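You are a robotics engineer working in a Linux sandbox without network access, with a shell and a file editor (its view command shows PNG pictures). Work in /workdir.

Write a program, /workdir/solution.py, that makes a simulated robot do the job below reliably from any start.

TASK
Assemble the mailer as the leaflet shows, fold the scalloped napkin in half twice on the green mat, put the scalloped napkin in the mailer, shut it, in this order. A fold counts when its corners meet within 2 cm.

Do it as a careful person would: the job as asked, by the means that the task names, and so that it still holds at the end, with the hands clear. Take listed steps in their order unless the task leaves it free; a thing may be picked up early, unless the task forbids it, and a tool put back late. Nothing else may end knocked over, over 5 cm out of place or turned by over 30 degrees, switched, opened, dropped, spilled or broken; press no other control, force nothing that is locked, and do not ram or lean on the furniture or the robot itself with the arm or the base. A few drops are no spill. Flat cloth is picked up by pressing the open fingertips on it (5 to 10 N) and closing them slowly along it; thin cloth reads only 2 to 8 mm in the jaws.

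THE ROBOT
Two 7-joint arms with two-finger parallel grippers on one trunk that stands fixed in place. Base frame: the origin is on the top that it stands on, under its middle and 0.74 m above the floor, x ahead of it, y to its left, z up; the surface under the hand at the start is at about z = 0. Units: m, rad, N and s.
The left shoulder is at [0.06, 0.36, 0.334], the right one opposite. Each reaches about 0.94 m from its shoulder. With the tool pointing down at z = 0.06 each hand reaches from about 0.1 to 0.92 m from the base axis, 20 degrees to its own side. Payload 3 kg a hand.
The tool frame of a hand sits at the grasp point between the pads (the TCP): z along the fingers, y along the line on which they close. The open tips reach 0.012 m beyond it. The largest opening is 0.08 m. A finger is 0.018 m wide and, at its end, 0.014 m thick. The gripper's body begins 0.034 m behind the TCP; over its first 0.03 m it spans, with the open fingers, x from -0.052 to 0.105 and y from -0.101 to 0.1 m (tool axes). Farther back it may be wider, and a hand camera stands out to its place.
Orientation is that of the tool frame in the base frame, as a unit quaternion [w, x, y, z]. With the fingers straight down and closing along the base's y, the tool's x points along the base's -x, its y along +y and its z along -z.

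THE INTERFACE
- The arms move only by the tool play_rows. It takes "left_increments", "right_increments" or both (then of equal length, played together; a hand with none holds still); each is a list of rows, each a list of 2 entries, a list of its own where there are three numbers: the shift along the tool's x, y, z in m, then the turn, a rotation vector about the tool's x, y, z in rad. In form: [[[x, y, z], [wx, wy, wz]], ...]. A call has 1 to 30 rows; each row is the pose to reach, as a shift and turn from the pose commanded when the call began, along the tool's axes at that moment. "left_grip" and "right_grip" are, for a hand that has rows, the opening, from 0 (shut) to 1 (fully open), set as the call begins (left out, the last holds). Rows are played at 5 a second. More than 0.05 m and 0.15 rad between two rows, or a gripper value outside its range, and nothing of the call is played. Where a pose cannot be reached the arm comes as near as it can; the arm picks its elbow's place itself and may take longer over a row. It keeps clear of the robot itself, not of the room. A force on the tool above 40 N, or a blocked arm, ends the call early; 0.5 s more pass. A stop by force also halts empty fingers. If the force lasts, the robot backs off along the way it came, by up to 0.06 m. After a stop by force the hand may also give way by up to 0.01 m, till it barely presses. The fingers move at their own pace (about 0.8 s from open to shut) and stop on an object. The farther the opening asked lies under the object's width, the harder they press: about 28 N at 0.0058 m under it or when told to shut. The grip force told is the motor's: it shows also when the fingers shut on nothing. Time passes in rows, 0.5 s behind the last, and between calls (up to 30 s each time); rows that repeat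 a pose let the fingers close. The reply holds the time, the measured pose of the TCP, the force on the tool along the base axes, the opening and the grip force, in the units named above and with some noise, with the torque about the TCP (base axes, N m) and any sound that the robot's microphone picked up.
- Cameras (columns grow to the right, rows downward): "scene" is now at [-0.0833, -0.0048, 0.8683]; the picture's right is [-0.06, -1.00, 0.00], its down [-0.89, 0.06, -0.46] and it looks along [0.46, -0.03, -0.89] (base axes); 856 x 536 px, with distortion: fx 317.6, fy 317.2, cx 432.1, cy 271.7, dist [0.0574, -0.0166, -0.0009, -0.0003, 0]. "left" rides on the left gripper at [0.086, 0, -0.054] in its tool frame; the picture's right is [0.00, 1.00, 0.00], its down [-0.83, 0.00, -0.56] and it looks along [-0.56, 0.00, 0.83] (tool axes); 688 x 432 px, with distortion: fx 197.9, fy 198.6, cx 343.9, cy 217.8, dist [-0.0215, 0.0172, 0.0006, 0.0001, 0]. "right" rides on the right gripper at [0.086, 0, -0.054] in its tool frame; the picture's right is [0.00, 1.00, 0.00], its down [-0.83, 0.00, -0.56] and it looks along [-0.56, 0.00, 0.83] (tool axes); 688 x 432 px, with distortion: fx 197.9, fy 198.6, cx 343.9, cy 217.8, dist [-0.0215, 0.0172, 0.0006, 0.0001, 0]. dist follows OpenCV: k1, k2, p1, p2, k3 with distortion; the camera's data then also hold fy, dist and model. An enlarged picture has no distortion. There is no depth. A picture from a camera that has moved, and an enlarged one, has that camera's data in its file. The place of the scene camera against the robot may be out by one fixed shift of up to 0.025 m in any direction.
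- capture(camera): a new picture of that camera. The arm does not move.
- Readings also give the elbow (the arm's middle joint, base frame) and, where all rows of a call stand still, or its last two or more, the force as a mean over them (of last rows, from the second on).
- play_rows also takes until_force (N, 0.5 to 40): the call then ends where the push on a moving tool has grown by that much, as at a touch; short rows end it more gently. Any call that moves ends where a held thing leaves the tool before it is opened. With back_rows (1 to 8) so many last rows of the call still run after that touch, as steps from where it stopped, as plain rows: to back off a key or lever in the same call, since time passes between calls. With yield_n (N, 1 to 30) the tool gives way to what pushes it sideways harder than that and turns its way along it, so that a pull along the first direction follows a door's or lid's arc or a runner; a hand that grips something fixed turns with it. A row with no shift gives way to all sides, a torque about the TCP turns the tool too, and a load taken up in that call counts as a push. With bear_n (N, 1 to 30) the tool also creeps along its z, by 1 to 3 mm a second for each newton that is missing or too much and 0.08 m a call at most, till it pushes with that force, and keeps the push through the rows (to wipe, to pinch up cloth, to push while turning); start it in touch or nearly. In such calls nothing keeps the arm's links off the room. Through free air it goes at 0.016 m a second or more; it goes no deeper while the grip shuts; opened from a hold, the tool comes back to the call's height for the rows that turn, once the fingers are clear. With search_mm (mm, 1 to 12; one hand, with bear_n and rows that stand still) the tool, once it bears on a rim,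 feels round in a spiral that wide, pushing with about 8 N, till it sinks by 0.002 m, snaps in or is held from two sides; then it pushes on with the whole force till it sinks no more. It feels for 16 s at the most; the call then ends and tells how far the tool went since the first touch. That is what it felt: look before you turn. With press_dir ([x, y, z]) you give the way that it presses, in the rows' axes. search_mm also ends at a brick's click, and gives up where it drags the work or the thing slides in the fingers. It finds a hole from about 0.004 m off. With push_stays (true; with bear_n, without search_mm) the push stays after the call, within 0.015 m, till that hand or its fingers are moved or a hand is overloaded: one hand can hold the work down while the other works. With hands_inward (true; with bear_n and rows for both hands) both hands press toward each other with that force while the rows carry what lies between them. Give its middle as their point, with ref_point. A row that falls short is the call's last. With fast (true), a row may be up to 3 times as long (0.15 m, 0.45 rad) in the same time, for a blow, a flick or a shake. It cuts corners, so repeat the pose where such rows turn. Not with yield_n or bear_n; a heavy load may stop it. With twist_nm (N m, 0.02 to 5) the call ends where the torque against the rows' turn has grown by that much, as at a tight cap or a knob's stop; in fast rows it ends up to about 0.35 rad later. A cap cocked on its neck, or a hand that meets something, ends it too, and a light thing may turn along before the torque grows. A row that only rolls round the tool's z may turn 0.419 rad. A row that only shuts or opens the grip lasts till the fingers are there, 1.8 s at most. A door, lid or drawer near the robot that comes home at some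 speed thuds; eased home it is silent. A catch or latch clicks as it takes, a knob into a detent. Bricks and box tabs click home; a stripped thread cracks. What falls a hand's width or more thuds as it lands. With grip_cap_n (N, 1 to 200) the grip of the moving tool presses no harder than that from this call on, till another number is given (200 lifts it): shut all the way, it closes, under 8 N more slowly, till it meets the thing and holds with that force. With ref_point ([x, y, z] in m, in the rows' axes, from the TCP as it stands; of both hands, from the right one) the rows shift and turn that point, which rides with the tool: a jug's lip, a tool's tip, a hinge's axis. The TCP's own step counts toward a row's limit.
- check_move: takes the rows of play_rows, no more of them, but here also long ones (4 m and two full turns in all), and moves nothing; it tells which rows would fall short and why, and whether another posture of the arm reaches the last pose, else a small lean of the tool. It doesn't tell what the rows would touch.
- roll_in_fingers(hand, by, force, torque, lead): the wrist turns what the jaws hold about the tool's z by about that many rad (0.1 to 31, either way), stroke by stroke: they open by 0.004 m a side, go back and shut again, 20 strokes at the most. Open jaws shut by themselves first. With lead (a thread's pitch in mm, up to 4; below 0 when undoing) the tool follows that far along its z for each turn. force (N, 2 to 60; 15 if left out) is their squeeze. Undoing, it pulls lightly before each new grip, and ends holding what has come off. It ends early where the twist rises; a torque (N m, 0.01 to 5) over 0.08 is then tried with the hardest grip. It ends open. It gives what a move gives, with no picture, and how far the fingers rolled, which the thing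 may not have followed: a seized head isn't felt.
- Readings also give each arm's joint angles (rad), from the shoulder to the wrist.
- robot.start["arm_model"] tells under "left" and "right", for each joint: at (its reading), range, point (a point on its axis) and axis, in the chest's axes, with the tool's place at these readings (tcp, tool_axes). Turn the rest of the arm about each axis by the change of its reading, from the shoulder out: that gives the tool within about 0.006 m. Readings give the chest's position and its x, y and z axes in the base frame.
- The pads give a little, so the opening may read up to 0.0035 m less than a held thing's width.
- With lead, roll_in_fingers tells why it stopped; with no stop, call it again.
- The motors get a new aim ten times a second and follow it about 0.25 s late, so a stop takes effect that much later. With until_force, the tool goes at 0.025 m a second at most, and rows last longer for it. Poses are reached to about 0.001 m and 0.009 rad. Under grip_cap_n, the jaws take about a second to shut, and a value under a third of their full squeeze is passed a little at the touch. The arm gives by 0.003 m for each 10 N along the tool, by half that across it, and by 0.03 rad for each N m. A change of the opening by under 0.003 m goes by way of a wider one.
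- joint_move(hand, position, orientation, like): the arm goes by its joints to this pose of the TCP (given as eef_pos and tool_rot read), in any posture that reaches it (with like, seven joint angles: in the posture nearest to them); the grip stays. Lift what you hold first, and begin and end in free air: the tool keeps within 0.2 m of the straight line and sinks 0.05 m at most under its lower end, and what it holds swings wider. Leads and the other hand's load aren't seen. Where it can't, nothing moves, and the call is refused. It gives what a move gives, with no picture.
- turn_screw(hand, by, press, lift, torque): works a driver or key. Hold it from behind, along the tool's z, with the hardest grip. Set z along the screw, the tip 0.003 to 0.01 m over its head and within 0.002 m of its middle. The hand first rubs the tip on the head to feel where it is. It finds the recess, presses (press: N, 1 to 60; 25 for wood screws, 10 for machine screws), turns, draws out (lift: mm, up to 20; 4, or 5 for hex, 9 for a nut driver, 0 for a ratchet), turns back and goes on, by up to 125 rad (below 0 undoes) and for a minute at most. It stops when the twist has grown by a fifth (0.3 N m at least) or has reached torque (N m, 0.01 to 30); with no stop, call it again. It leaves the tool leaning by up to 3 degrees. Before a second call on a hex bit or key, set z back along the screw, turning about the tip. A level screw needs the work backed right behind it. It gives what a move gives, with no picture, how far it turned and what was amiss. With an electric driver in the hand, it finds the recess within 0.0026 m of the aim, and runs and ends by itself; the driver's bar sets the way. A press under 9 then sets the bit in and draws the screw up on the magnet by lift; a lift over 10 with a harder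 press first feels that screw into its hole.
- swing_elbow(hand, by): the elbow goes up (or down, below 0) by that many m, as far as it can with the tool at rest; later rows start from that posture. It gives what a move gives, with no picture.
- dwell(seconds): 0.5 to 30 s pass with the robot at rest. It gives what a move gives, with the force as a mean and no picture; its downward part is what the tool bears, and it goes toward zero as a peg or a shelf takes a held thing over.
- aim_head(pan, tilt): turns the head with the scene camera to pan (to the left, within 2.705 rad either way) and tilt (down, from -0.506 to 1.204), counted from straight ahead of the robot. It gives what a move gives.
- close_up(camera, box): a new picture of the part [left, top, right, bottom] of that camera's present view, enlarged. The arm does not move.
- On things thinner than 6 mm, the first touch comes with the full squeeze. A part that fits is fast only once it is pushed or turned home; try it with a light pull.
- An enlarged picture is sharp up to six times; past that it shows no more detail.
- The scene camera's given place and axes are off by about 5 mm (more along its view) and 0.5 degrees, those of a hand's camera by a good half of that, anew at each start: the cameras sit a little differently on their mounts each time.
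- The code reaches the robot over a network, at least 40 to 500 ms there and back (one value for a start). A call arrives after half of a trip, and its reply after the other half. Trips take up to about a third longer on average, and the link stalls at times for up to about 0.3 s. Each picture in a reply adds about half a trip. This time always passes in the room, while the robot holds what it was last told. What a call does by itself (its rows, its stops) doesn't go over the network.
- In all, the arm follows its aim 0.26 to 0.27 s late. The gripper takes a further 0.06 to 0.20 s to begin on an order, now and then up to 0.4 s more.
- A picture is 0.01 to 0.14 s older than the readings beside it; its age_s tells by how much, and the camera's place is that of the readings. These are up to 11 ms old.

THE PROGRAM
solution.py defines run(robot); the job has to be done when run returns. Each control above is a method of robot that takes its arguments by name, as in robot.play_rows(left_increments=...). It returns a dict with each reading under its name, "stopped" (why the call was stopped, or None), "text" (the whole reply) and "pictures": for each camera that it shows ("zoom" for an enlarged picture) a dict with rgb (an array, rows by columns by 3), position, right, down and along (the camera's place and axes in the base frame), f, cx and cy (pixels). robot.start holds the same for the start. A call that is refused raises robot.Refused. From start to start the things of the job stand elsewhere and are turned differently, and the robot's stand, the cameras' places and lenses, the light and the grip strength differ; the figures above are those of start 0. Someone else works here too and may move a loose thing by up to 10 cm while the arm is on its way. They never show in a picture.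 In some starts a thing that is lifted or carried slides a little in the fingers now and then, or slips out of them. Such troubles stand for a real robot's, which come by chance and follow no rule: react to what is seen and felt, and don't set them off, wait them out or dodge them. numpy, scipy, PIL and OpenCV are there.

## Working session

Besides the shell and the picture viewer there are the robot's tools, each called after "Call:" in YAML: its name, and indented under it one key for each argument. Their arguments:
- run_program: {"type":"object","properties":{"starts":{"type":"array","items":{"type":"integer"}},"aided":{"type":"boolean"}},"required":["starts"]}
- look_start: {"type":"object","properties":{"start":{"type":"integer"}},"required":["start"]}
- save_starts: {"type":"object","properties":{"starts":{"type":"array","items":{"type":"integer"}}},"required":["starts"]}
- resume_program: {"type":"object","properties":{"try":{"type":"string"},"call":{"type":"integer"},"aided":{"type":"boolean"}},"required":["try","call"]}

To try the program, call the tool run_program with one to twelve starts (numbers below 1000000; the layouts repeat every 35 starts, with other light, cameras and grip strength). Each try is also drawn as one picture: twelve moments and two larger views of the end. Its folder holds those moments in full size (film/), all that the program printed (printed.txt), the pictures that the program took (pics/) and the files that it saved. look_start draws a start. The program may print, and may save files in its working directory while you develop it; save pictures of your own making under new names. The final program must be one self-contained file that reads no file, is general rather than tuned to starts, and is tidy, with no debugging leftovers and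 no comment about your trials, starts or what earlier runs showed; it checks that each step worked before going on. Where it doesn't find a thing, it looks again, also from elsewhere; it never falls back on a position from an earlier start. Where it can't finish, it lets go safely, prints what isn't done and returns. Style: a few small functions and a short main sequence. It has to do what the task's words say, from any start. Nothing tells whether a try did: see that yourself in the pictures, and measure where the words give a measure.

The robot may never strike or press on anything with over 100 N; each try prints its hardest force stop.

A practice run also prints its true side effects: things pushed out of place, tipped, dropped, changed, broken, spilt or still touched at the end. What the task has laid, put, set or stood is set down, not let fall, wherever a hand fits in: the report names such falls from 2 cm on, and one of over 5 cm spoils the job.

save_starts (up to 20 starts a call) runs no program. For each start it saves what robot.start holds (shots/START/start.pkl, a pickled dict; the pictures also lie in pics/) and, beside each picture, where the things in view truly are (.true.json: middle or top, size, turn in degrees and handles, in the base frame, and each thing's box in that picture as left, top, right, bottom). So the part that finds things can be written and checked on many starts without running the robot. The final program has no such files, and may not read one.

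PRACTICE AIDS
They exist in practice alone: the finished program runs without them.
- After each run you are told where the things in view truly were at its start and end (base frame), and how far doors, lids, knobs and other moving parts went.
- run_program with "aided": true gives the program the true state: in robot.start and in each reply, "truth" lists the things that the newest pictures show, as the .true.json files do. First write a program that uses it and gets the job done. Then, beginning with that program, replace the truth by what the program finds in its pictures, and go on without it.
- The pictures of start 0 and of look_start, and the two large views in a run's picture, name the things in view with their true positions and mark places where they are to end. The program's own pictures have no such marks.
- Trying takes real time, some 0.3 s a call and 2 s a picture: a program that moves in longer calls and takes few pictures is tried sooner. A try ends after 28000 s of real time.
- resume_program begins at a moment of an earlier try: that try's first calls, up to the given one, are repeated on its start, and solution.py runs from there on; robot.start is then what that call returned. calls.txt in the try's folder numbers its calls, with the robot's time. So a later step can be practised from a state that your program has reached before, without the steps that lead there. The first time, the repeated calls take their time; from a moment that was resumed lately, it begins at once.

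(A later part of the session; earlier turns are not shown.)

```bash
cd /workdir; cat dev/aid.py; cat dev/mock.py; cat dev/t.py; cat dev/mk.sh; cat dev/gait_ok.py; cat dev/e8.py
```

```text
# ---------------------------------------------------------------- dev aids
np.set_printoptions(precision=4,suppress=True,linewidth=200)
SHORT={'front wall':'F','back wall':'B','left front ear':'lfe','right front ear':'rfe','left back ear':'lbe','right back ear':'rbe','left outer wall':'lo','left wall top':'lt','left inner wall':'li','right outer wall':'ro','right wall top':'rt','right inner wall':'ri','lid':'lid','left lid wing':'lw','right lid wing':'rw','tuck flap':'tk'}
class Dev(Rig):
    verbose=True
    def __init__(s,robot):
        s.T={}; s.n=0; s.shown={}; s.note(robot.start); Rig.__init__(s,robot); s.cams=dict(robot.start.get('pictures') or {})
    def note(s,r):
        for t in r.get('truth') or []: s.T[t['name']]=t
    def call(s,name,**k):
        s.n+=1; r=Rig.call(s,name,**k); s.note(r)
        s.cams.update(r.get('pictures') or {})
        extra=[l for l in r.get('text','').split('\n') if l and not l.startswith(('clock','left_','right_','chest','head','stops so far','picture'))]
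        if name in('play_rows','dwell') and (s.verbose or extra):
            import sys
            f=sys._getframe(1)
            while f.f_code.co_name in('play','move','go','set_grip','press','call'): f=f.f_back
            s.show('%s:%d'%(f.f_code.co_name[:9],f.f_lineno-f.f_code.co_firstlineno),[h for h in HANDS if np.linalg.norm(s.force(h))>1.5 or h+'_grip' in k])
            if extra: print('     !!',' | '.join(extra)[:260])
        return r
    def box(s):
        m=s.T['mailer']; a=[(s.T[n]['pivot'],sg) for n,sg in(('mailer left outer wall',-1),('mailer right outer wall',1)) if n in s.T]
        return flat(m['centre'][0],m['centre'][1],m['yaw'])
    def angle(s,k): return s.T['mailer '+{v:k for k,v in SHORT.items()}[k]]['now']
    def show(s,tag='',hands=()):
        out=''; m=s.T.get('mailer')
        if m:
            cur={'M':(*np.round(np.array(m['centre'])*1000).astype(int).tolist(),int(m['yaw']),m.get('tilt'))}
            cur.update({v:int(round(s.T['mailer '+k]['now'])) for k,v in SHORT.items() if 'mailer '+k in s.T})
            for k,v in cur.items():
                if (s.shown.get(k)!=v if k=='M' else abs(s.shown.get(k,0)-v)>1): out+=' %s=%s'%(k,str(v).replace(' ','')); s.shown[k]=v
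        print('#%d %.0fs %s%s'%(s.n,s.now['clock'],tag,out),*['%s%s w%.0f'%(h[0].upper(),str(np.round(s.force(h)).astype(int).tolist()).replace(' ',''),1000*s.width(h)) for h in hands])
    def free(s,*hands,z=0.03):
        s.move({h:[shift(z=z)@s.aim[h]] for h in hands},rest=2,speed=0.08)
        for h in hands: s.aim[h]=s.pose(h)
    def snap(s,c='scene'): return s.call('capture',camera=c)['pictures'][c]
    def zoom(s,p,size=0.5,c='scene'):
        cam=s.cams.get(c) or s.snap(c)
        P=vec(*p)-cam['position']; z=P@cam['along']; u=(cam['cx']+cam['f']*(P@cam['right'])/z,cam['cy']+cam['f']*(P@cam['down'])/z); w=size/2*cam['f']/z
        H,W=cam['rgb'].shape[:2]
        return s.call('close_up',camera=c,box=[int(x) for x in (max(0,u[0]-w),max(0,u[1]-w*.7),min(W,u[0]+w),min(H,u[1]+w*.7))])['pictures']['zoom']
"""Offline robot: follows rows by IK, reports reach and clearances. No contact physics."""
import pickle,json,sys,numpy as np
from scipy.spatial.transform import Rotation as Ro
def rot(a,t):
    K=np.array([[0,-a[2],a[1]],[a[2],0,-a[0]],[-a[1],a[0],0]]); return np.eye(3)+np.sin(t)*K+(1-np.cos(t))*K@K
class Arm:
    def __init__(s,m,chest):
        s.at=np.array(m['at']); s.rng=np.array(m['range']); s.pt=np.array(m['point'])+chest; s.ax=np.array(m['axis']); s.ax/=np.linalg.norm(s.ax,axis=1)[:,None]
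        s.T0=np.eye(4); s.T0[:3,3]=np.array(m['tcp'])+chest; s.T0[:3,:3]=Ro.from_matrix(np.array(m['tool_axes']).T).as_matrix(); s.q=s.at.copy()
    def fk(s,q):
        R=np.eye(3); t=np.zeros(3); P=[]; A=[]
        for i in range(7):
            P.append(R@s.pt[i]+t); A.append(R@s.ax[i]); r=rot(s.ax[i],q[i]-s.at[i]); t=t+R@(s.pt[i]-r@s.pt[i]); R=R@r
        T=np.eye(4); T[:3,:3]=R@s.T0[:3,:3]; T[:3,3]=R@s.T0[:3,3]+t
        return T,np.array(P),np.array(A)
    def ik(s,G,n=12):
        q=s.q.copy(); lo,hi=s.rng[:,0]+.02,s.rng[:,1]-.02
        for i in range(n):
            T,P,A=s.fk(q); e=np.r_[G[:3,3]-T[:3,3],0.3*Ro.from_matrix(G[:3,:3]@T[:3,:3].T).as_rotvec()]
            if i>1 and np.linalg.norm(e)<2e-4: break
            J=np.vstack([np.cross(A,T[:3,3]-P).T,0.3*A.T])
            m=np.minimum(q-lo,hi-q); W=np.clip(m/0.3,0.02,1)
            Ji=(J*W).T@np.linalg.inv((J*W)@J.T+1e-4*np.eye(6))
            g=(np.maximum(0,0.5-(q-lo))-np.maximum(0,0.5-(hi-q)))*0.3; g[2]-=0.03*q[2]
            q=np.clip(q+np.clip(Ji@e+(np.eye(7)-Ji@J)@g*(i<3),-.3,.3),lo,hi)
        s.q=q; T,P,A=s.fk(q)
        return np.linalg.norm(G[:3,3]-T[:3,3])+0.2*Ro.from_matrix(G[:3,:3]@T[:3,:3].T).magnitude()
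    def balls(s):
        T,P,A=s.fk(s.q); z=T[:3,2]; p=T[:3,3]; B=[]
        def seg(a,b,r,n): B.extend([[*(a+(b-a)*t),r] for t in np.linspace(0,1,n)])
        seg(P[0]-[0,0,.22],P[0],.085,4); seg(P[1],P[2],.075,4); seg(P[3],P[3],.08,1); seg(P[3],P[4],.065,6); seg(P[5]-.03*A[5],P[5]+.03*A[5],.06,2); seg(p-.25*z,p-.12*z,.052,4)
        n=len(B)
        for y in(-.075,-.04,0,.04,.075):
            for x in(-.025,.01): B.append([*(T@[x,y,-.061,1])[:3],.027])
        B.append([*(T@[.085,0,-.068,1])[:3],.022])
        return np.array(B),n
class Mock:
    class Refused(Exception): pass
    def __init__(s,start,mat=None):
        st=pickle.load(open(f'/workdir/shots/{start}/start.pkl','rb'))
        s.T={t['name']:t for t in json.load(open(f'/workdir/shots/{start}/pics/000_scene.true.json'))['things']}
        s.mat=np.array(s.T['green mat']['top']); s.leaf=np.array(s.T['mailer leaflet']['centre'])
        s.arm={h:Arm(st['arm_model'][h],np.array([0,0,.334])) for h in('left','right')}
        s.cmd={h:a.T0.copy() for h,a in s.arm.items()}; s.w={h:.08 for h in s.arm}; s.t=0; s.worst={}; s.calls=0
        s.start=dict(st,**s.reply()); s.start['pictures']=st['pictures']; s.start['truth']=list(s.T.values()); s.extra=None
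    def reply(s):
        r={'clock':s.t,'stopped':None,'text':'','pictures':{}}
        for h,T in s.cmd.items():
            q=Ro.from_matrix(T[:3,:3]).as_quat()
            r.update({h+'_eef_pos':T[:3,3].tolist(),h+'_tool_rot':[q[3],*q[:3]],h+'_ft_force':[0,0,0],h+'_torque':[0,0,0],h+'_gripper_width':s.w[h],h+'_joint angles':s.arm[h].q.tolist()})
        return r
    def where(s):
        f=sys._getframe(2)
        while f.f_code.co_name in('play','move','go','set_grip','press','call','play_rows','free'): f=f.f_back
        return '%s:%d'%(f.f_code.co_name,f.f_lineno-f.f_code.co_firstlineno)
    def log(s,w,kind,v):
        if v<s.worst.get((w,kind),9): s.worst[w,kind]=v
    def play_rows(s,**k):
        w=s.where(); base={h:s.cmd[h].copy() for h in s.arm}; n=max(len(k.get(h+'_increments',[])) for h in s.arm); s.calls+=1
        assert 1<=n<=30
        for i in range(n):
            for h in s.arm:
                rows=k.get(h+'_increments')
                if not rows: continue
                assert len(rows)==n
                D=np.eye(4); D[:3,3]=rows[i][0]; D[:3,:3]=Ro.from_rotvec(rows[i][1]).as_matrix(); G=base[h]@D
                d=np.linalg.inv(s.cmd[h])@G; assert np.linalg.norm(d[:3,3])<=.0501 and Ro.from_matrix(d[:3,:3]).magnitude()<=.1501,(w,d)
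                s.cmd[h]=G; a=s.arm[h]; s.log(w,h[0]+' reach',-a.ik(G))
                m=np.minimum(a.q-a.rng[:,0],a.rng[:,1]-a.q); s.log(w,h[0]+' joint%d'%(m.argmin()+1),m.min())
            B={h:a.balls() for h,a in s.arm.items()}
            for h,(b,nb) in B.items():
                if not k.get(h+'_increments'): continue
                c=b[8:]
                s.log(w,h[0]+' backwall',(s.mat[0]+.38-c[:,0]-c[:,3]).min()); s.log(w,h[0]+' rightwall',(b[:,1]-b[:,3]-s.mat[1]+.83).min()); s.log(w,h[0]+' table',(c[:,2]-c[:,3]).min()+.02)
                dx=np.maximum(0,(s.leaf[0]-.097+.4*c[:,2]-c[:,0])*.93); dy=np.maximum(0,abs(c[:,1]-s.leaf[1])-.215); dz=np.maximum(0,c[:,2]-.265)
                s.log(w,h[0]+' leaflet',(np.sqrt(dx*dx+dy*dy+dz*dz)-c[:,3]).min())
                s.log(w,h[0]+' pole',(np.hypot(c[:,0]+.05,c[:,1])-c[:,3]-.03).min())
                c=b[15:]; o=b[:5]; s.log(w,h[0]+' self',(np.linalg.norm(c[:,None,:3]-o[None,:,:3],axis=2)-c[:,None,3]-o[None,:,3]).min())
                if s.extra is not None: s.extra(s,w,h,b[8:])
            a,b=B['left'][0],B['right'][0]; s.log(w,'arms',(np.linalg.norm(a[:,None,:3]-b[None,:,:3],axis=2)-a[:,None,3]-b[None,:,3]).min())
        for h in s.arm:
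            if h+'_grip' in k: s.w[h]=max(k[h+'_grip']*.08,.002)
        s.t+=n*.2+.9; return s.reply()
    def dwell(s,seconds): s.t+=seconds+.4; return s.reply()
    def aim_head(s,**k): return s.reply()
    def capture(s,camera): s.t+=.6; return dict(s.reply(),pictures={camera:s.start['pictures'][camera]})
    def close_up(s,camera,box): s.t+=.6; return dict(s.reply(),pictures={'zoom':s.start['pictures'][camera]})
    def problems(s):
        lim=lambda k:-.002 if 'reach' in k else .05 if 'joint' in k else .02
        return [(w,k,round(v,3)) for (w,k),v in s.worst.items() if v<lim(k)]
"""t.py start... : run solution.py on the mock"""
import sys,io,contextlib; sys.path[:0]=['/workdir','/workdir/dev']
import solution,mock
for st in sys.argv[1:]:
    r=mock.Mock(int(st)); solution.MOCK=r
    with contextlib.redirect_stdout(io.StringIO()): solution.run(r)
    print(st,r.mat[:2],'%.0fs %d calls'%(r.t,r.calls),*['%s %s %s;'%p for p in r.problems()])
#!/bin/bash
# usage: mk.sh file...  -> solution.py = core + steps + aid + files
cd /workdir; cat src/core.py src/box.py dev/aid.py "$@" > solution.py
def run(robot):
    b=Bot(robot)
    c,M=b.frame(); M=Rz(rad(173.6)); W=lambda x,y,z:c+M@V(x,y,z); Z=V(0,0,1)
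    u=-M[:,1]; yaw=np.arctan2(u[1],u[0]); e=np.cross(Z,u)
    Rl=down(yaw-np.pi); Rr=Rv(e,rad(-5.5))@down(yaw-np.pi/2)
    b.move(right=(W(0,0.04,0.1),Rr),left=(W(0,-0.18,0.30),Rl),grip=0.08)
    b.press('right',W(0,0.04,0.003+0.0533*np.sin(rad(5.5))),f=24); b.show('hold')
    F=lambda:b.T['mailer front wall']['now']
    S=0.0933; L=0.047
    def pose(P1,P2,beta,ov=0):
        "P1,P2: (advance,height) of the leading faces, ov up from the tip"
        (i1,h1),(i2,h2)=P1,P2
        R=Rv(Z,(i1-i2)/S)@Rv(u,(h1-h2)/S)@Rv(e,rad(beta))@Rl
        P=o+Z*((h1+h2)/2+abs(h1-h2)*0.07)-u*(i1+i2)/2
        return P-R@V(-0.0085,0,0.0124-ov),R
    o=W(0.0,-0.134,0)
    p,R=pose((-0.004,0),(-0.008,0),0)
    b.go('left',p+Z*0.02,R); b.go('left',p-Z*0.0002,R,step=0.005,hold=1); b.show('down',['left'])
    b.go('left',p-Z*0.0002,R,hold=9,bear_n=4,press_dir=(R.T@-u).tolist()); b.show('edge',['left']); print(b.last['left_torque'])
    o=o-u*((b.cmd['left'][0]-p)@-u-0.004)
    a=0.003; H=0.015
    def st(tag,*P):
        b.move(left=[pose(P1,P2,0) for P1,P2 in P],hold=2,turn=0.04,step=0.002); b.show(tag+' T%s'%b.last['left_torque'],['left'])
    st('load',((a,0),(-0.004,0))); a+=0.0005
    st('lift',((a,H),(-0.004,0)))
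    st('swap',((a,H),(0,0)),((a,H),(a,0)),((a-0.002,H),(a+0.0007,0)),((-0.002,H),(a+0.0007,0)))
    st('level',((-0.002,0),(a+0.0007,0)),((a,0),(a,0)))
    if F()<.5: return
    # hinge now about 12 mm up
    def arc(t,beta,ov=0.009):
        P=(L*(1-np.cos(rad(t)))+a,0.012+L*np.sin(rad(t))); return pose(P,P,beta,ov)
    b.move(left=[pose((a,H),(a,H),be,(H-0.017*np.sin(rad(be)))/np.cos(rad(be))) for be in (8,16,24,32)],hold=2); b.show('lean',['left'])
    for t,beta in((10,35),(18,35),(26,35),(35,35),(50,35),(70,35),(90,35)):
        b.move(left=[arc(t,beta,0.007)],turn=0.06,step=0.005,hold=2); b.show('arc%d'%t)
        if t in(35,90):
            p,R=b.cmd['left']
            b.zoom(W(0,-0.1,0.03),0.4)
    b.go('left',p+u*0.04,step=0.005); b.show('off',['left'])
    for i in (1,3,10):
        b.call('dwell',seconds=i); b.show('wait',[])
def run(robot):
    b=Bot(robot)
    c,M=b.frame(); M=Rz(rad(173.6)); W=lambda x,y,z:c+M@V(x,y,z); Z=V(0,0,1)
    u=-M[:,1]; yaw=np.arctan2(u[1],u[0]); e=np.cross(Z,u)
    Rl=Rv(e,rad(10))@down(yaw-np.pi); Rr=down(yaw)
    b.go('right',b.cmd['right'][0]+Z*0.03,hold=2); b.sync('right')
    b.press('right',W(0,0.19,0.003),Rr,f=14)
    b.move(left=(W(0.03,-0.14,0.07),Rl),grip=0)
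    def P(y,z): return W(0.03,y,z)-Rl@V(-0.0085,0,0.0124),Rl
    def A(t,r=0.036):
        t=rad(t); return P(-0.0865-r*np.cos(t)-0.0015*np.sin(t),0.0015+r*np.sin(t)-0.0015*np.cos(t))
    for T,hold in ((130,5),(130,10),(130,20),(130,40)):
        b.move(left=[P(-0.135,0.06),P(-0.135,0.03)],step=0.02)
        b.move(left=[A(60,0.04)],step=0.008)
        b.move(left=[A(t,0.042-(t-60)*0.0001) for t in np.arange(T,60,-6)[::-1]],step=0.008,hold=2); b.show('in')
        for t in (min(hold,30),hold-30):
            if t>0: b.call('dwell',seconds=t)
        b.show('at%d'%T,['left'])
        b.move(left=[A(t,0.04) for t in np.arange(T,55,-15)]+[P(-0.135,0.03)],step=0.01,hold=1); b.show('off',[])
```

View /workdir/start0/pics/000_scene.png

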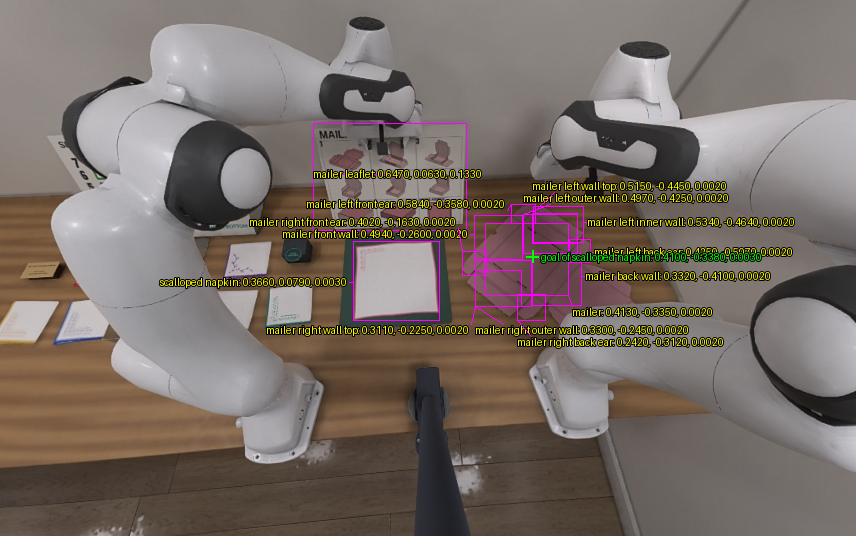

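```bash
cd /workdir; ls runs/029_start12 runs/029_start12/*/ | head -50; cat dev/m.py; python3 -c "
import json
for s in range(35):
    T={t['name']:t for t in json.load(open(f'shots/{s}/pics/000_scene.true.json'))['things']}
    m=T['mailer']; print(s,T['green mat']['top'][:2],m['centre'][:2],m['yaw'])
"
```

```text
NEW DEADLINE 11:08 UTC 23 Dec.
Runs 022/023: finger 1 corner lift works (8deg, or 15mm with base tilting), but handover to finger 2 dropped the edge twice.
Run 024: gait WORKS when preload is kept (total stiffness only ~2.3N/mm since the blank gives with the holder) -> use 3mm preload.
Run 025 (dev/gait_ok.py): front wall to 92deg OK with gait. Yield ~0.27Nm (6N at edge) from 17deg. Springs back 92 -> 48 (no time dependence).
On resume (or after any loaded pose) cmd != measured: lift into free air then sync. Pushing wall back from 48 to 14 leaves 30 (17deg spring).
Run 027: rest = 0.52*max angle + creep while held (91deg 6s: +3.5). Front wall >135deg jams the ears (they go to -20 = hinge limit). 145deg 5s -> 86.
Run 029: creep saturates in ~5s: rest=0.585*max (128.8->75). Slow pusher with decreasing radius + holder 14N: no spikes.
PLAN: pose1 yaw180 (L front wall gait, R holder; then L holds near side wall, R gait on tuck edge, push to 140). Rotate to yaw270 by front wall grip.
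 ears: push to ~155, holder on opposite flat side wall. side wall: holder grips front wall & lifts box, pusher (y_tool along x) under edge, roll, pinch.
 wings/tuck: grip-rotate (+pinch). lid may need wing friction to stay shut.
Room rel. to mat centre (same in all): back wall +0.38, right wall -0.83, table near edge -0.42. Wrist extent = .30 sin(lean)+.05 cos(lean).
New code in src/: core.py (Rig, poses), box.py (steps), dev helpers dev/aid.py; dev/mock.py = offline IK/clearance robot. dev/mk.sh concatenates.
runs/029_start12:
calls.txt
film
film.png
printed.txt
solution.py

runs/029_start12/film/:
00_45s.png
01_52s.png
02_65s.png
03_71s.png
04_76s.png
05_82s.png
06_98s.png
07_104s.png
08_124s.png
09_132s.png
10_178s.png
11_182s.png
import sys,glob,re,os
from PIL import Image,ImageDraw
# m.py [run-number] cols width pattern... -> /tmp/a.png
a=sys.argv[1:]
runs=sorted(glob.glob('/workdir/runs/*'),key=lambda d:int(os.path.basename(d).split('_')[0]))
d=runs[-1]
if a[0].startswith('r'):
    d=[r for r in runs if int(os.path.basename(r).split('_')[0])==int(a[0][1:])][0]; a=a[1:]
cols,w=int(a[0]),int(a[1]); fs=[]
for p in a[2:]:
    fs+=sorted(glob.glob(f'{d}/{p}' if '/' in p or p.endswith('.png') else f'{d}/pics/*{p}*.png'))
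ims=[Image.open(f).convert('RGB') for f in fs]
ims=[i.resize((w,int(i.height*w/i.width)),Image.LANCZOS) for i in ims]
h=max(i.height for i in ims); W=Image.new('RGB',(cols*w,h*((len(ims)+cols-1)//cols)))
for k,(i,f) in enumerate(zip(ims,fs)):
    i=i.point(lambda v:255*(v/255)**0.75); ImageDraw.Draw(i).text((3,3),os.path.basename(f),fill=(255,255,0)); W.paste(i,((k%cols)*w,(k//cols)*h))
W.save('/tmp/a.png'); print(d,len(fs))
0 [0.37, 0.08] [0.413, -0.335] 133.0
1 [0.37, 0.03] [0.314, -0.428] 114.0
2 [0.37, 0.18] [0.329, -0.228] 70.0
3 [0.37, 0.18] [0.299, -0.195] 82.0
4 [0.32, 0.13] [0.274, -0.28] -156.0
5 [0.37, 0.13] [0.286, -0.244] -179.0
6 [0.32, 0.08] [0.263, -0.292] 84.0
7 [0.32, 0.13] [0.352, -0.278] 118.0
8 [0.37, 0.23] [0.394, -0.209] 87.0
9 [0.32, 0.13] [0.337, -0.364] 120.0
10 [0.37, 0.18] [0.39, -0.248] 137.0
11 [0.32, 0.13] [0.263, -0.27] 79.0
12 [0.37, 0.18] [0.408, -0.252] 174.0
13 [0.32, 0.13] [0.354, -0.239] -139.0
14 [0.37, 0.18] [0.297, -0.25] -110.0
15 [0.37, 0.08] [0.433, -0.352] -127.0
16 [0.37, 0.18] [0.404, -0.269] 135.0
17 [0.32, 0.13] [0.338, -0.25] 145.0
18 [0.37, 0.18] [0.341, -0.288] 156.0
19 [0.37, 0.08] [0.257, -0.321] -127.0
20 [0.32, 0.03] [0.293, -0.359] -87.0
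21 [0.37, 0.08] [0.24, -0.337] 161.0
22 [0.37, 0.28] [0.241, -0.179] -144.0
23 [0.37, 0.18] [0.255, -0.307] -122.0
24 [0.37, 0.03] [0.261, -0.328] -156.0
25 [0.37, 0.08] [0.304, -0.308] -160.0
26 [0.32, 0.13] [0.448, -0.249] 131.0
27 [0.37, 0.23] [0.336, -0.11] 179.0
28 [0.37, 0.18] [0.282, -0.3] -135.0
29 [0.37, 0.13] [0.335, -0.288] 144.0
30 [0.37, 0.18] [0.275, -0.274] 94.0
31 [0.37, 0.18] [0.258, -0.283] 161.0
32 [0.37, 0.18] [0.267, -0.299] -137.0
33 [0.37, 0.18] [0.234, -0.224] -68.0
34 [0.32, 0.13] [0.459, -0.265] 118.0
```

```bash
cd /workdir; cat runs/029_start12/printed.txt | cut -c1-220 | head -30; echo; cat runs/025_start12/printed.txt | cut -c1-220 | tail -22; cat runs/027_start12/printed.txt | cut -c1-200 | head -40; python3 -c "
import json
for t in json.load(open('shots/12/pics/000_scene.true.json'))['things']: print(t)
" | cut -c1-420
```

```text
#8 64.7s in |M 409,-256 174 0 F=128.5 | l p[ 388.5 -177.6   41.7] F[-1.2  3.2  3.8] w0.0 r p[ 388.2 -445.6   15.4] F[-0.7 -1.   8.1] w79.9
#9 70.5s at130 |M 409,-256 174 0 F=128.8 | l p[ 388.6 -177.7   41.6] F[-0.8  2.2  4.5] w0.0
#10 74.2s off |M 409,-256 174 0 F=75.0 | 
#13 81.6s in |M 409,-256 174 0 F=127.0 | l p[ 388.2 -176.8   42.2] F[1.3 1.9 2.4] w0.0 r p[ 388.3 -445.6   15.4] F[-1.9 -1.1  8.7] w79.9
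#14 92.5s at130 |M 409,-256 174 0 F=127.0 | l p[ 388.1 -176.8   42.2] F[1.3 2.7 3. ] w0.0
#15 96.3s off |M 409,-256 174 0 F=75.0 | 
#18 103.6s in |M 409,-256 174 0 F=127.8 | l p[ 389.3 -176.6   40.7] F[2.2 2.  2.9] w0.0 r p[ 388.4 -445.6   15.4] F[-1.1 -1.6  7.9] w79.9
#19 124.5s at130 |M 409,-256 174 0 F=127.8 | l p[ 389.2 -176.6   40.7] F[1.3 1.9 3.5] w0.0
#20 128.4s off |M 409,-256 174 0 F=75.5 | 
#23 135.8s in |M 409,-256 174 0 F=127.1 | l p[ 388.4 -176.5   41.9] F[-0.4  1.4  2.9] w0.0 r p[ 388.4 -445.6   15.4] F[-0.3 -1.7  8.1] w79.9
#25 177.6s at130 |M 409,-256 174 0 F=127.1 | l p[ 388.4 -176.5   41.9] F[-0.4  1.4  4.3] w0.0
#26 181.3s off |M 409,-256 174 0 F=75.5 | 

#4 8.8s hold |M 408,-252 174 0  | l p[429.7 -73.  299.8] F[-0.2  0.3 -0.3] w80.1 r p[ 403.8 -292.    18.5] F[-2.3  2.4 15.4] w79.4
#6 13.3s down |M 408,-252 174 0  | l p[ 423.8 -104.6   12.3] F[-0.7  0.8  1. ] w80.1
#7 16.3s edge |M 409,-252 174 0  | l p[ 423.4 -108.4   12.3] F[-0.8  3.6  3.2] w80.1
[0.03, -0.02, -0.25]
#8 17.8s load T[0.1, -0.01, -0.34] |M 409,-255 174 0  | l p[ 423.1 -109.3   12.3] F[-1.3  7.7  2.6] w80.1
#9 20.1s lift T[0.05, -0.12, -0.22] |M 409,-255 174 4 F=1.1 B=4.0 | l p[ 425.1 -109.8   20.5] F[-0.6  6.7  3.1] w80.1
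#10 22.5s swap T[0.0, -0.02, 0.32] |M 409,-256 174 4 F=1.5 B=3.9 | l p[ 426.9 -111.6   20.9] F[-0.5  5.6  0.4] w79.9
#11 25.2s level T[-0.04, 0.0, -0.22] |M 409,-256 174 4 F=1.7 B=3.5 | l p[ 424.9 -113.6   12.3] F[ 2.3  4.8 -0.2] w79.9
#12 28.2s lean |M 409,-256 174 4 F=3.2 B=4.0 | l p[ 423.6 -114.    15.3] F[-0.6  1.1 -0.2] w80.0
#13 29.7s arc10 |M 409,-256 174 4 F=5.2 B=4.4 | l p[ 423.4 -113.9   18.6] F[ 0.3  3.1 -0.6] w79.9 r p[ 404.  -294.2   18.8] F[-0.9 -5.5 16.7] w79.9
#14 31.4s arc18 |M 409,-256 174 5 F=9.8 B=4.8 | l p[ 423.4 -114.8   24.5] F[ 0.3  2.8 -3.7] w80.0 r p[ 403.9 -294.6   19.1] F[-3.5 -6.8 16.9] w79.9
#15 33.3s arc26 |M 409,-256 174 5 F=16.1 B=5.2 lo=0.5 ro=0.5 | l p[ 423.2 -116.4   30.7] F[-0.5  5.4 -3.6] w80.0 r p[ 403.9 -294.7   19.4] F[-4.  -6.6 18. ] w79.9
#16 35.1s arc35 |M 409,-256 174 5 F=26.8 B=5.0 lo=0.5 ro=0.6 | l p[ 422.9 -120.2   38.1] F[ 0.2  6.7 -2.8] w80.0 r p[ 403.9 -294.7   19.3] F[-2.  -8.7 18.1] w79.9
#18 37.7s arc50 |M 409,-256 174 4 F=44.8 B=4.4 lo=0.5 ro=0.6 | l p[ 422.2 -129.3   47.4] F[-0.3  6.2  0.2] w80.0 r p[ 403.9 -294.5   18.8] F[-0.8 -6.3 16.9] w79.9
#19 39.9s arc70 |M 409,-256 174 5 F=66.1 B=4.9 lo=0.5 ro=0.6 | l p[ 421.4 -143.1   55. ] F[ 1.8  5.5 -2.8] w80.0 r p[ 404.  -294.6   19.2] F[-2.3 -8.4 16.9] w79.9
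#20 42.0s arc90 |M 409,-256 174 5 F=92.1 B=4.6 lo=0.5 ro=0.6 | l p[ 419.1 -158.9   58.1] F[ 1.7  5.7 -1.4] w80.0 r p[ 403.9 -294.5   19. ] F[-0.7 -7.9 16.8] w79.9
#22 45.2s off |M 409,-255 174 0 F=47.9 lo=0.5 ro=0.5 | l p[ 422.6 -120.2   58.9] F[ 0.2 -0.3  0.2] w80.1
#23 47.1s wait |M 409,-255 174 0 F=47.9 lo=0.5 ro=0.5 | 
#24 51.0s wait |M 409,-255 174 0 F=47.9 ro=0.5 | 
#25 62.1s wait |M 409,-255 174 0 F=47.9 ro=0.5 | 
#8 62.7s at70 |M 409,-255 174 0 F=70.4 ro=0.5 | l p[ 392.3 -140.2   45.4] F[0.  3.1 0.5] w0.0
#9 64.8s off |M 409,-255 174 0 F=47.9 ro=0.5 | 
#11 69.3s at92 |M 409,-255 174 1 F=87.6 B=0.9 ro=0.5 | l p[ 390.6 -153.    47.5] F[0.7 4.5 0.8] w0.0
#12 72.0s off |M 409,-255 174 0 F=48.2 ro=0.5 | 
#15 82.7s at92 |M 409,-255 174 0 F=90.8 ro=0.5 | l p[ 390.  -154.5   46.9] F[0.7 4.2 0.7] w0.0
#16 85.5s off |M 409,-255 174 0 F=51.7 ro=0.5 | 
#18 90.3s at110 |M 409,-255 174 1 F=107.8 B=0.5 ro=0.5 | l p[ 388.9 -165.1   46.9] F[1.1 4.5 0.1] w0.0
#19 93.8s off |M 409,-255 174 0 F=57.6 ro=0.5 | 
#21 98.9s at130 |M 409,-255 174 0 F=127.9 | l p[ 387.6 -175.4   40.3] F[1.1 4.9 1.2] w0.0
#22 102.7s off |M 409,-256 174 0 F=67.2 | 
#24 108.2s at150 |M 409,-258 174 0 F=140.2 lfe=-6.0 rfe=-6.0 rw=0.5 | l p[ 387.4 -183.    34.9] F[-0.4 12.4  8. ] w0.0
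#25 112.5s off |M 408,-260 174 0 F=75.8 lfe=-0.8 rfe=-0.8 rw=0.6 | 
   #27 stopped in row 14 (right hand): the force on the tool passed its limit at 40 N (the readings are from after the stop); the commanded pose is now the measured one
#27 117.9s at172 |M 410,-269 173 0 F=134.3 lfe=-0.5 rfe=-0.5 lbe=0.5 rbe=0.7 lw=1.0 rw=1.2 | l p[ 389.5 -190.1   36.3] F[0.4 1.9 4.6] w0.0
#28 123.1s off |M 409,-271 173 0 F=78.2 lfe=-0.8 rfe=-0.8 lbe=0.5 rbe=0.7 lw=1.0 rw=1.2 | 
#31 135.1s at172 |M 410,-273 173 0 F=145.1 lfe=-20.0 rfe=-20.0 rbe=0.6 lw=0.9 rw=1.2 | l p[ 387.4 -190.8   26.3] F[-0.3  3.9 18.6] w0.0
#32 140.0s off |M 409,-273 174 0 F=85.8 lfe=-6.8 rfe=-6.9 rbe=0.6 lw=0.9 rw=1.2 | 
{'name': 'mailer', 'centre': [0.408, -0.252, 0.002], 'size': [0.196, 0.173, 0.003], 'yaw': 174.0, 'tilt': 0, 'foot_top_z': [0.0, 0.003], 'box': [461, 225, 532, 287]}
{'name': 'scalloped napkin', 'centre': [0.366, 0.179, 0.003], 'corners': [[0.237, 0.301, 0.004], [0.243, 0.056, 0.004], [0.49, 0.061, 0.004], [0.484, 0.305, 0.004]], 'top_z': 0.004, 'own_corners': [[0.237, 0.301, 0.004], [0.243, 0.056, 0.004], [0.49, 0.061, 0.004], [0.484, 0.305, 0.004]], 'lies_open': 1.0, 'box': [285, 240, 386, 336]}
{'name': 'green mat', 'top': [0.37, 0.18, 0.003], 'size': [0.316, 0.316], 'yaw': -90.0}
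{'name': 'mailer inside', 'top': [0.408, -0.256, 0.003], 'size': [0.152, 0.146], 'yaw': 174.0}
{'name': 'mailer leaflet', 'centre': [0.639, 0.206, 0.133], 'size': [0.42, 0.193, 0.265], 'yaw': -88.0, 'tilt': 0, 'foot_top_z': [0.0, 0.265], 'box': [206, 103, 402, 238]}
{'name': 'mailer left outer wall', 'centre': [0.53, -0.265, 0.002], 'moves': 'turns', 'axis': [-0.11, -0.99, 0.0], 'pivot': [0.506, -0.263, 0.002], 'now': 0.0, 'shut_open': [90.0, 0.0], 'box': [461, 211, 523, 225]}
{'name': 'mailer back wall', 'centre': [0.396, -0.362, 0.002], 'moves': 'turns', 'axis': [-0.99, 0.11, 0.0], 'pivot': [0.399, -0.338, 0.002], 'now': -0.0, 'shut_open': [90.0, 0.0], 'box': [523, 225, 550, 286]}
{'name': 'mailer left wall top', 'centre': [0.557, -0.269, 0.002], 'moves': 'turns', 'axis': [-0.11, -0.99, 0.0], 'pivot': [0.554, -0.268, 0.002], 'now': 0.0, 'shut_open': [90.0, 0.0], 'box': [462, 210, 520, 211]}
{'name': 'mailer front wall', 'centre': [0.421, -0.142, 0.002], 'moves': 'turns', 'axis': [0.99, -0.11, 0.0], 'pivot': [0.418, -0.166, 0.002], 'now': 0.0, 'shut_open': [90.0, 0.0], 'box': [446, 226, 465, 286]}
{'name': 'mailer left back ear', 'centre': [0.529, -0.375, 0.002], 'handles': [[0.565, -0.375, 0.002]], 'moves': 'turns', 'axis': [-0.11, -0.99, 0.0], 'pivot': [0.49, -0.373, 0.002], 'now': 0.0, 'shut_open': [90.0, 0.0], 'box': [520, 202, 539, 226]}
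{'name': 'mailer left inner wall', 'centre': [0.584, -0.271, 0.002], 'handles': [[0.6, -0.273, 0.002]], 'moves': 'turns', 'axis': [-0.11, -0.99, 0.0], 'pivot': [0.561, -0.269, 0.002], 'now': 0.0, 'shut_open': [90.0, 0.0], 'box': [462, 196, 520, 210]}
{'name': 'mailer left front ear', 'centre': [0.553, -0.158, 0.002], 'handles': [[0.588, -0.166, 0.002]], 'moves': 'turns', 'axis': [-0.11, -0.99, 0.0], 'pivot': [0.515, -0.152, 0.002], 'now': -0.0, 'shut_open': [90.0, 0.0], 'box': [446, 203, 461, 226]}
{'name': 'mailer right outer wall', 'centre': [0.287, -0.238, 0.002], 'moves': 'turns', 'axis': [0.11, 0.99, 0.0], 'pivot': [0.311, -0.241, 0.002], 'now': 0.0, 'shut_open': [90.0, 0.0], 'box': [465, 287, 534, 304]}
{'name': 'mailer right wall top', 'centre': [0.259, -0.235, 0.002], 'moves': 'turns', 'axis': [0.11, 0.99, 0.0], 'pivot': [0.263, -0.236, 0.002], 'now': 0.0, 'shut_open': [90.0, 0.0], 'box': [467, 303, 533, 306]}
{'name': 'mailer right back ear', 'centre': [0.263, -0.346, 0.002], 'handles': [[0.228, -0.338, 0.002]], 'moves': 'turns', 'axis': [0.11, 0.99, 0.0], 'pivot': [0.302, -0.352, 0.002], 'now': 0.0, 'shut_open': [90.0, 0.0], 'box': [532, 285, 551, 315]}
{'name': 'mailer right front ear', 'centre': [0.287, -0.128, 0.002], 'handles': [[0.252, -0.129, 0.002]], 'moves': 'turns', 'axis': [0.11, 0.99, 0.0], 'pivot': [0.326, -0.131, 0.002], 'now': -0.0, 'shut_open': [90.0, 0.0], 'box': [447, 285, 465, 315]}
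```

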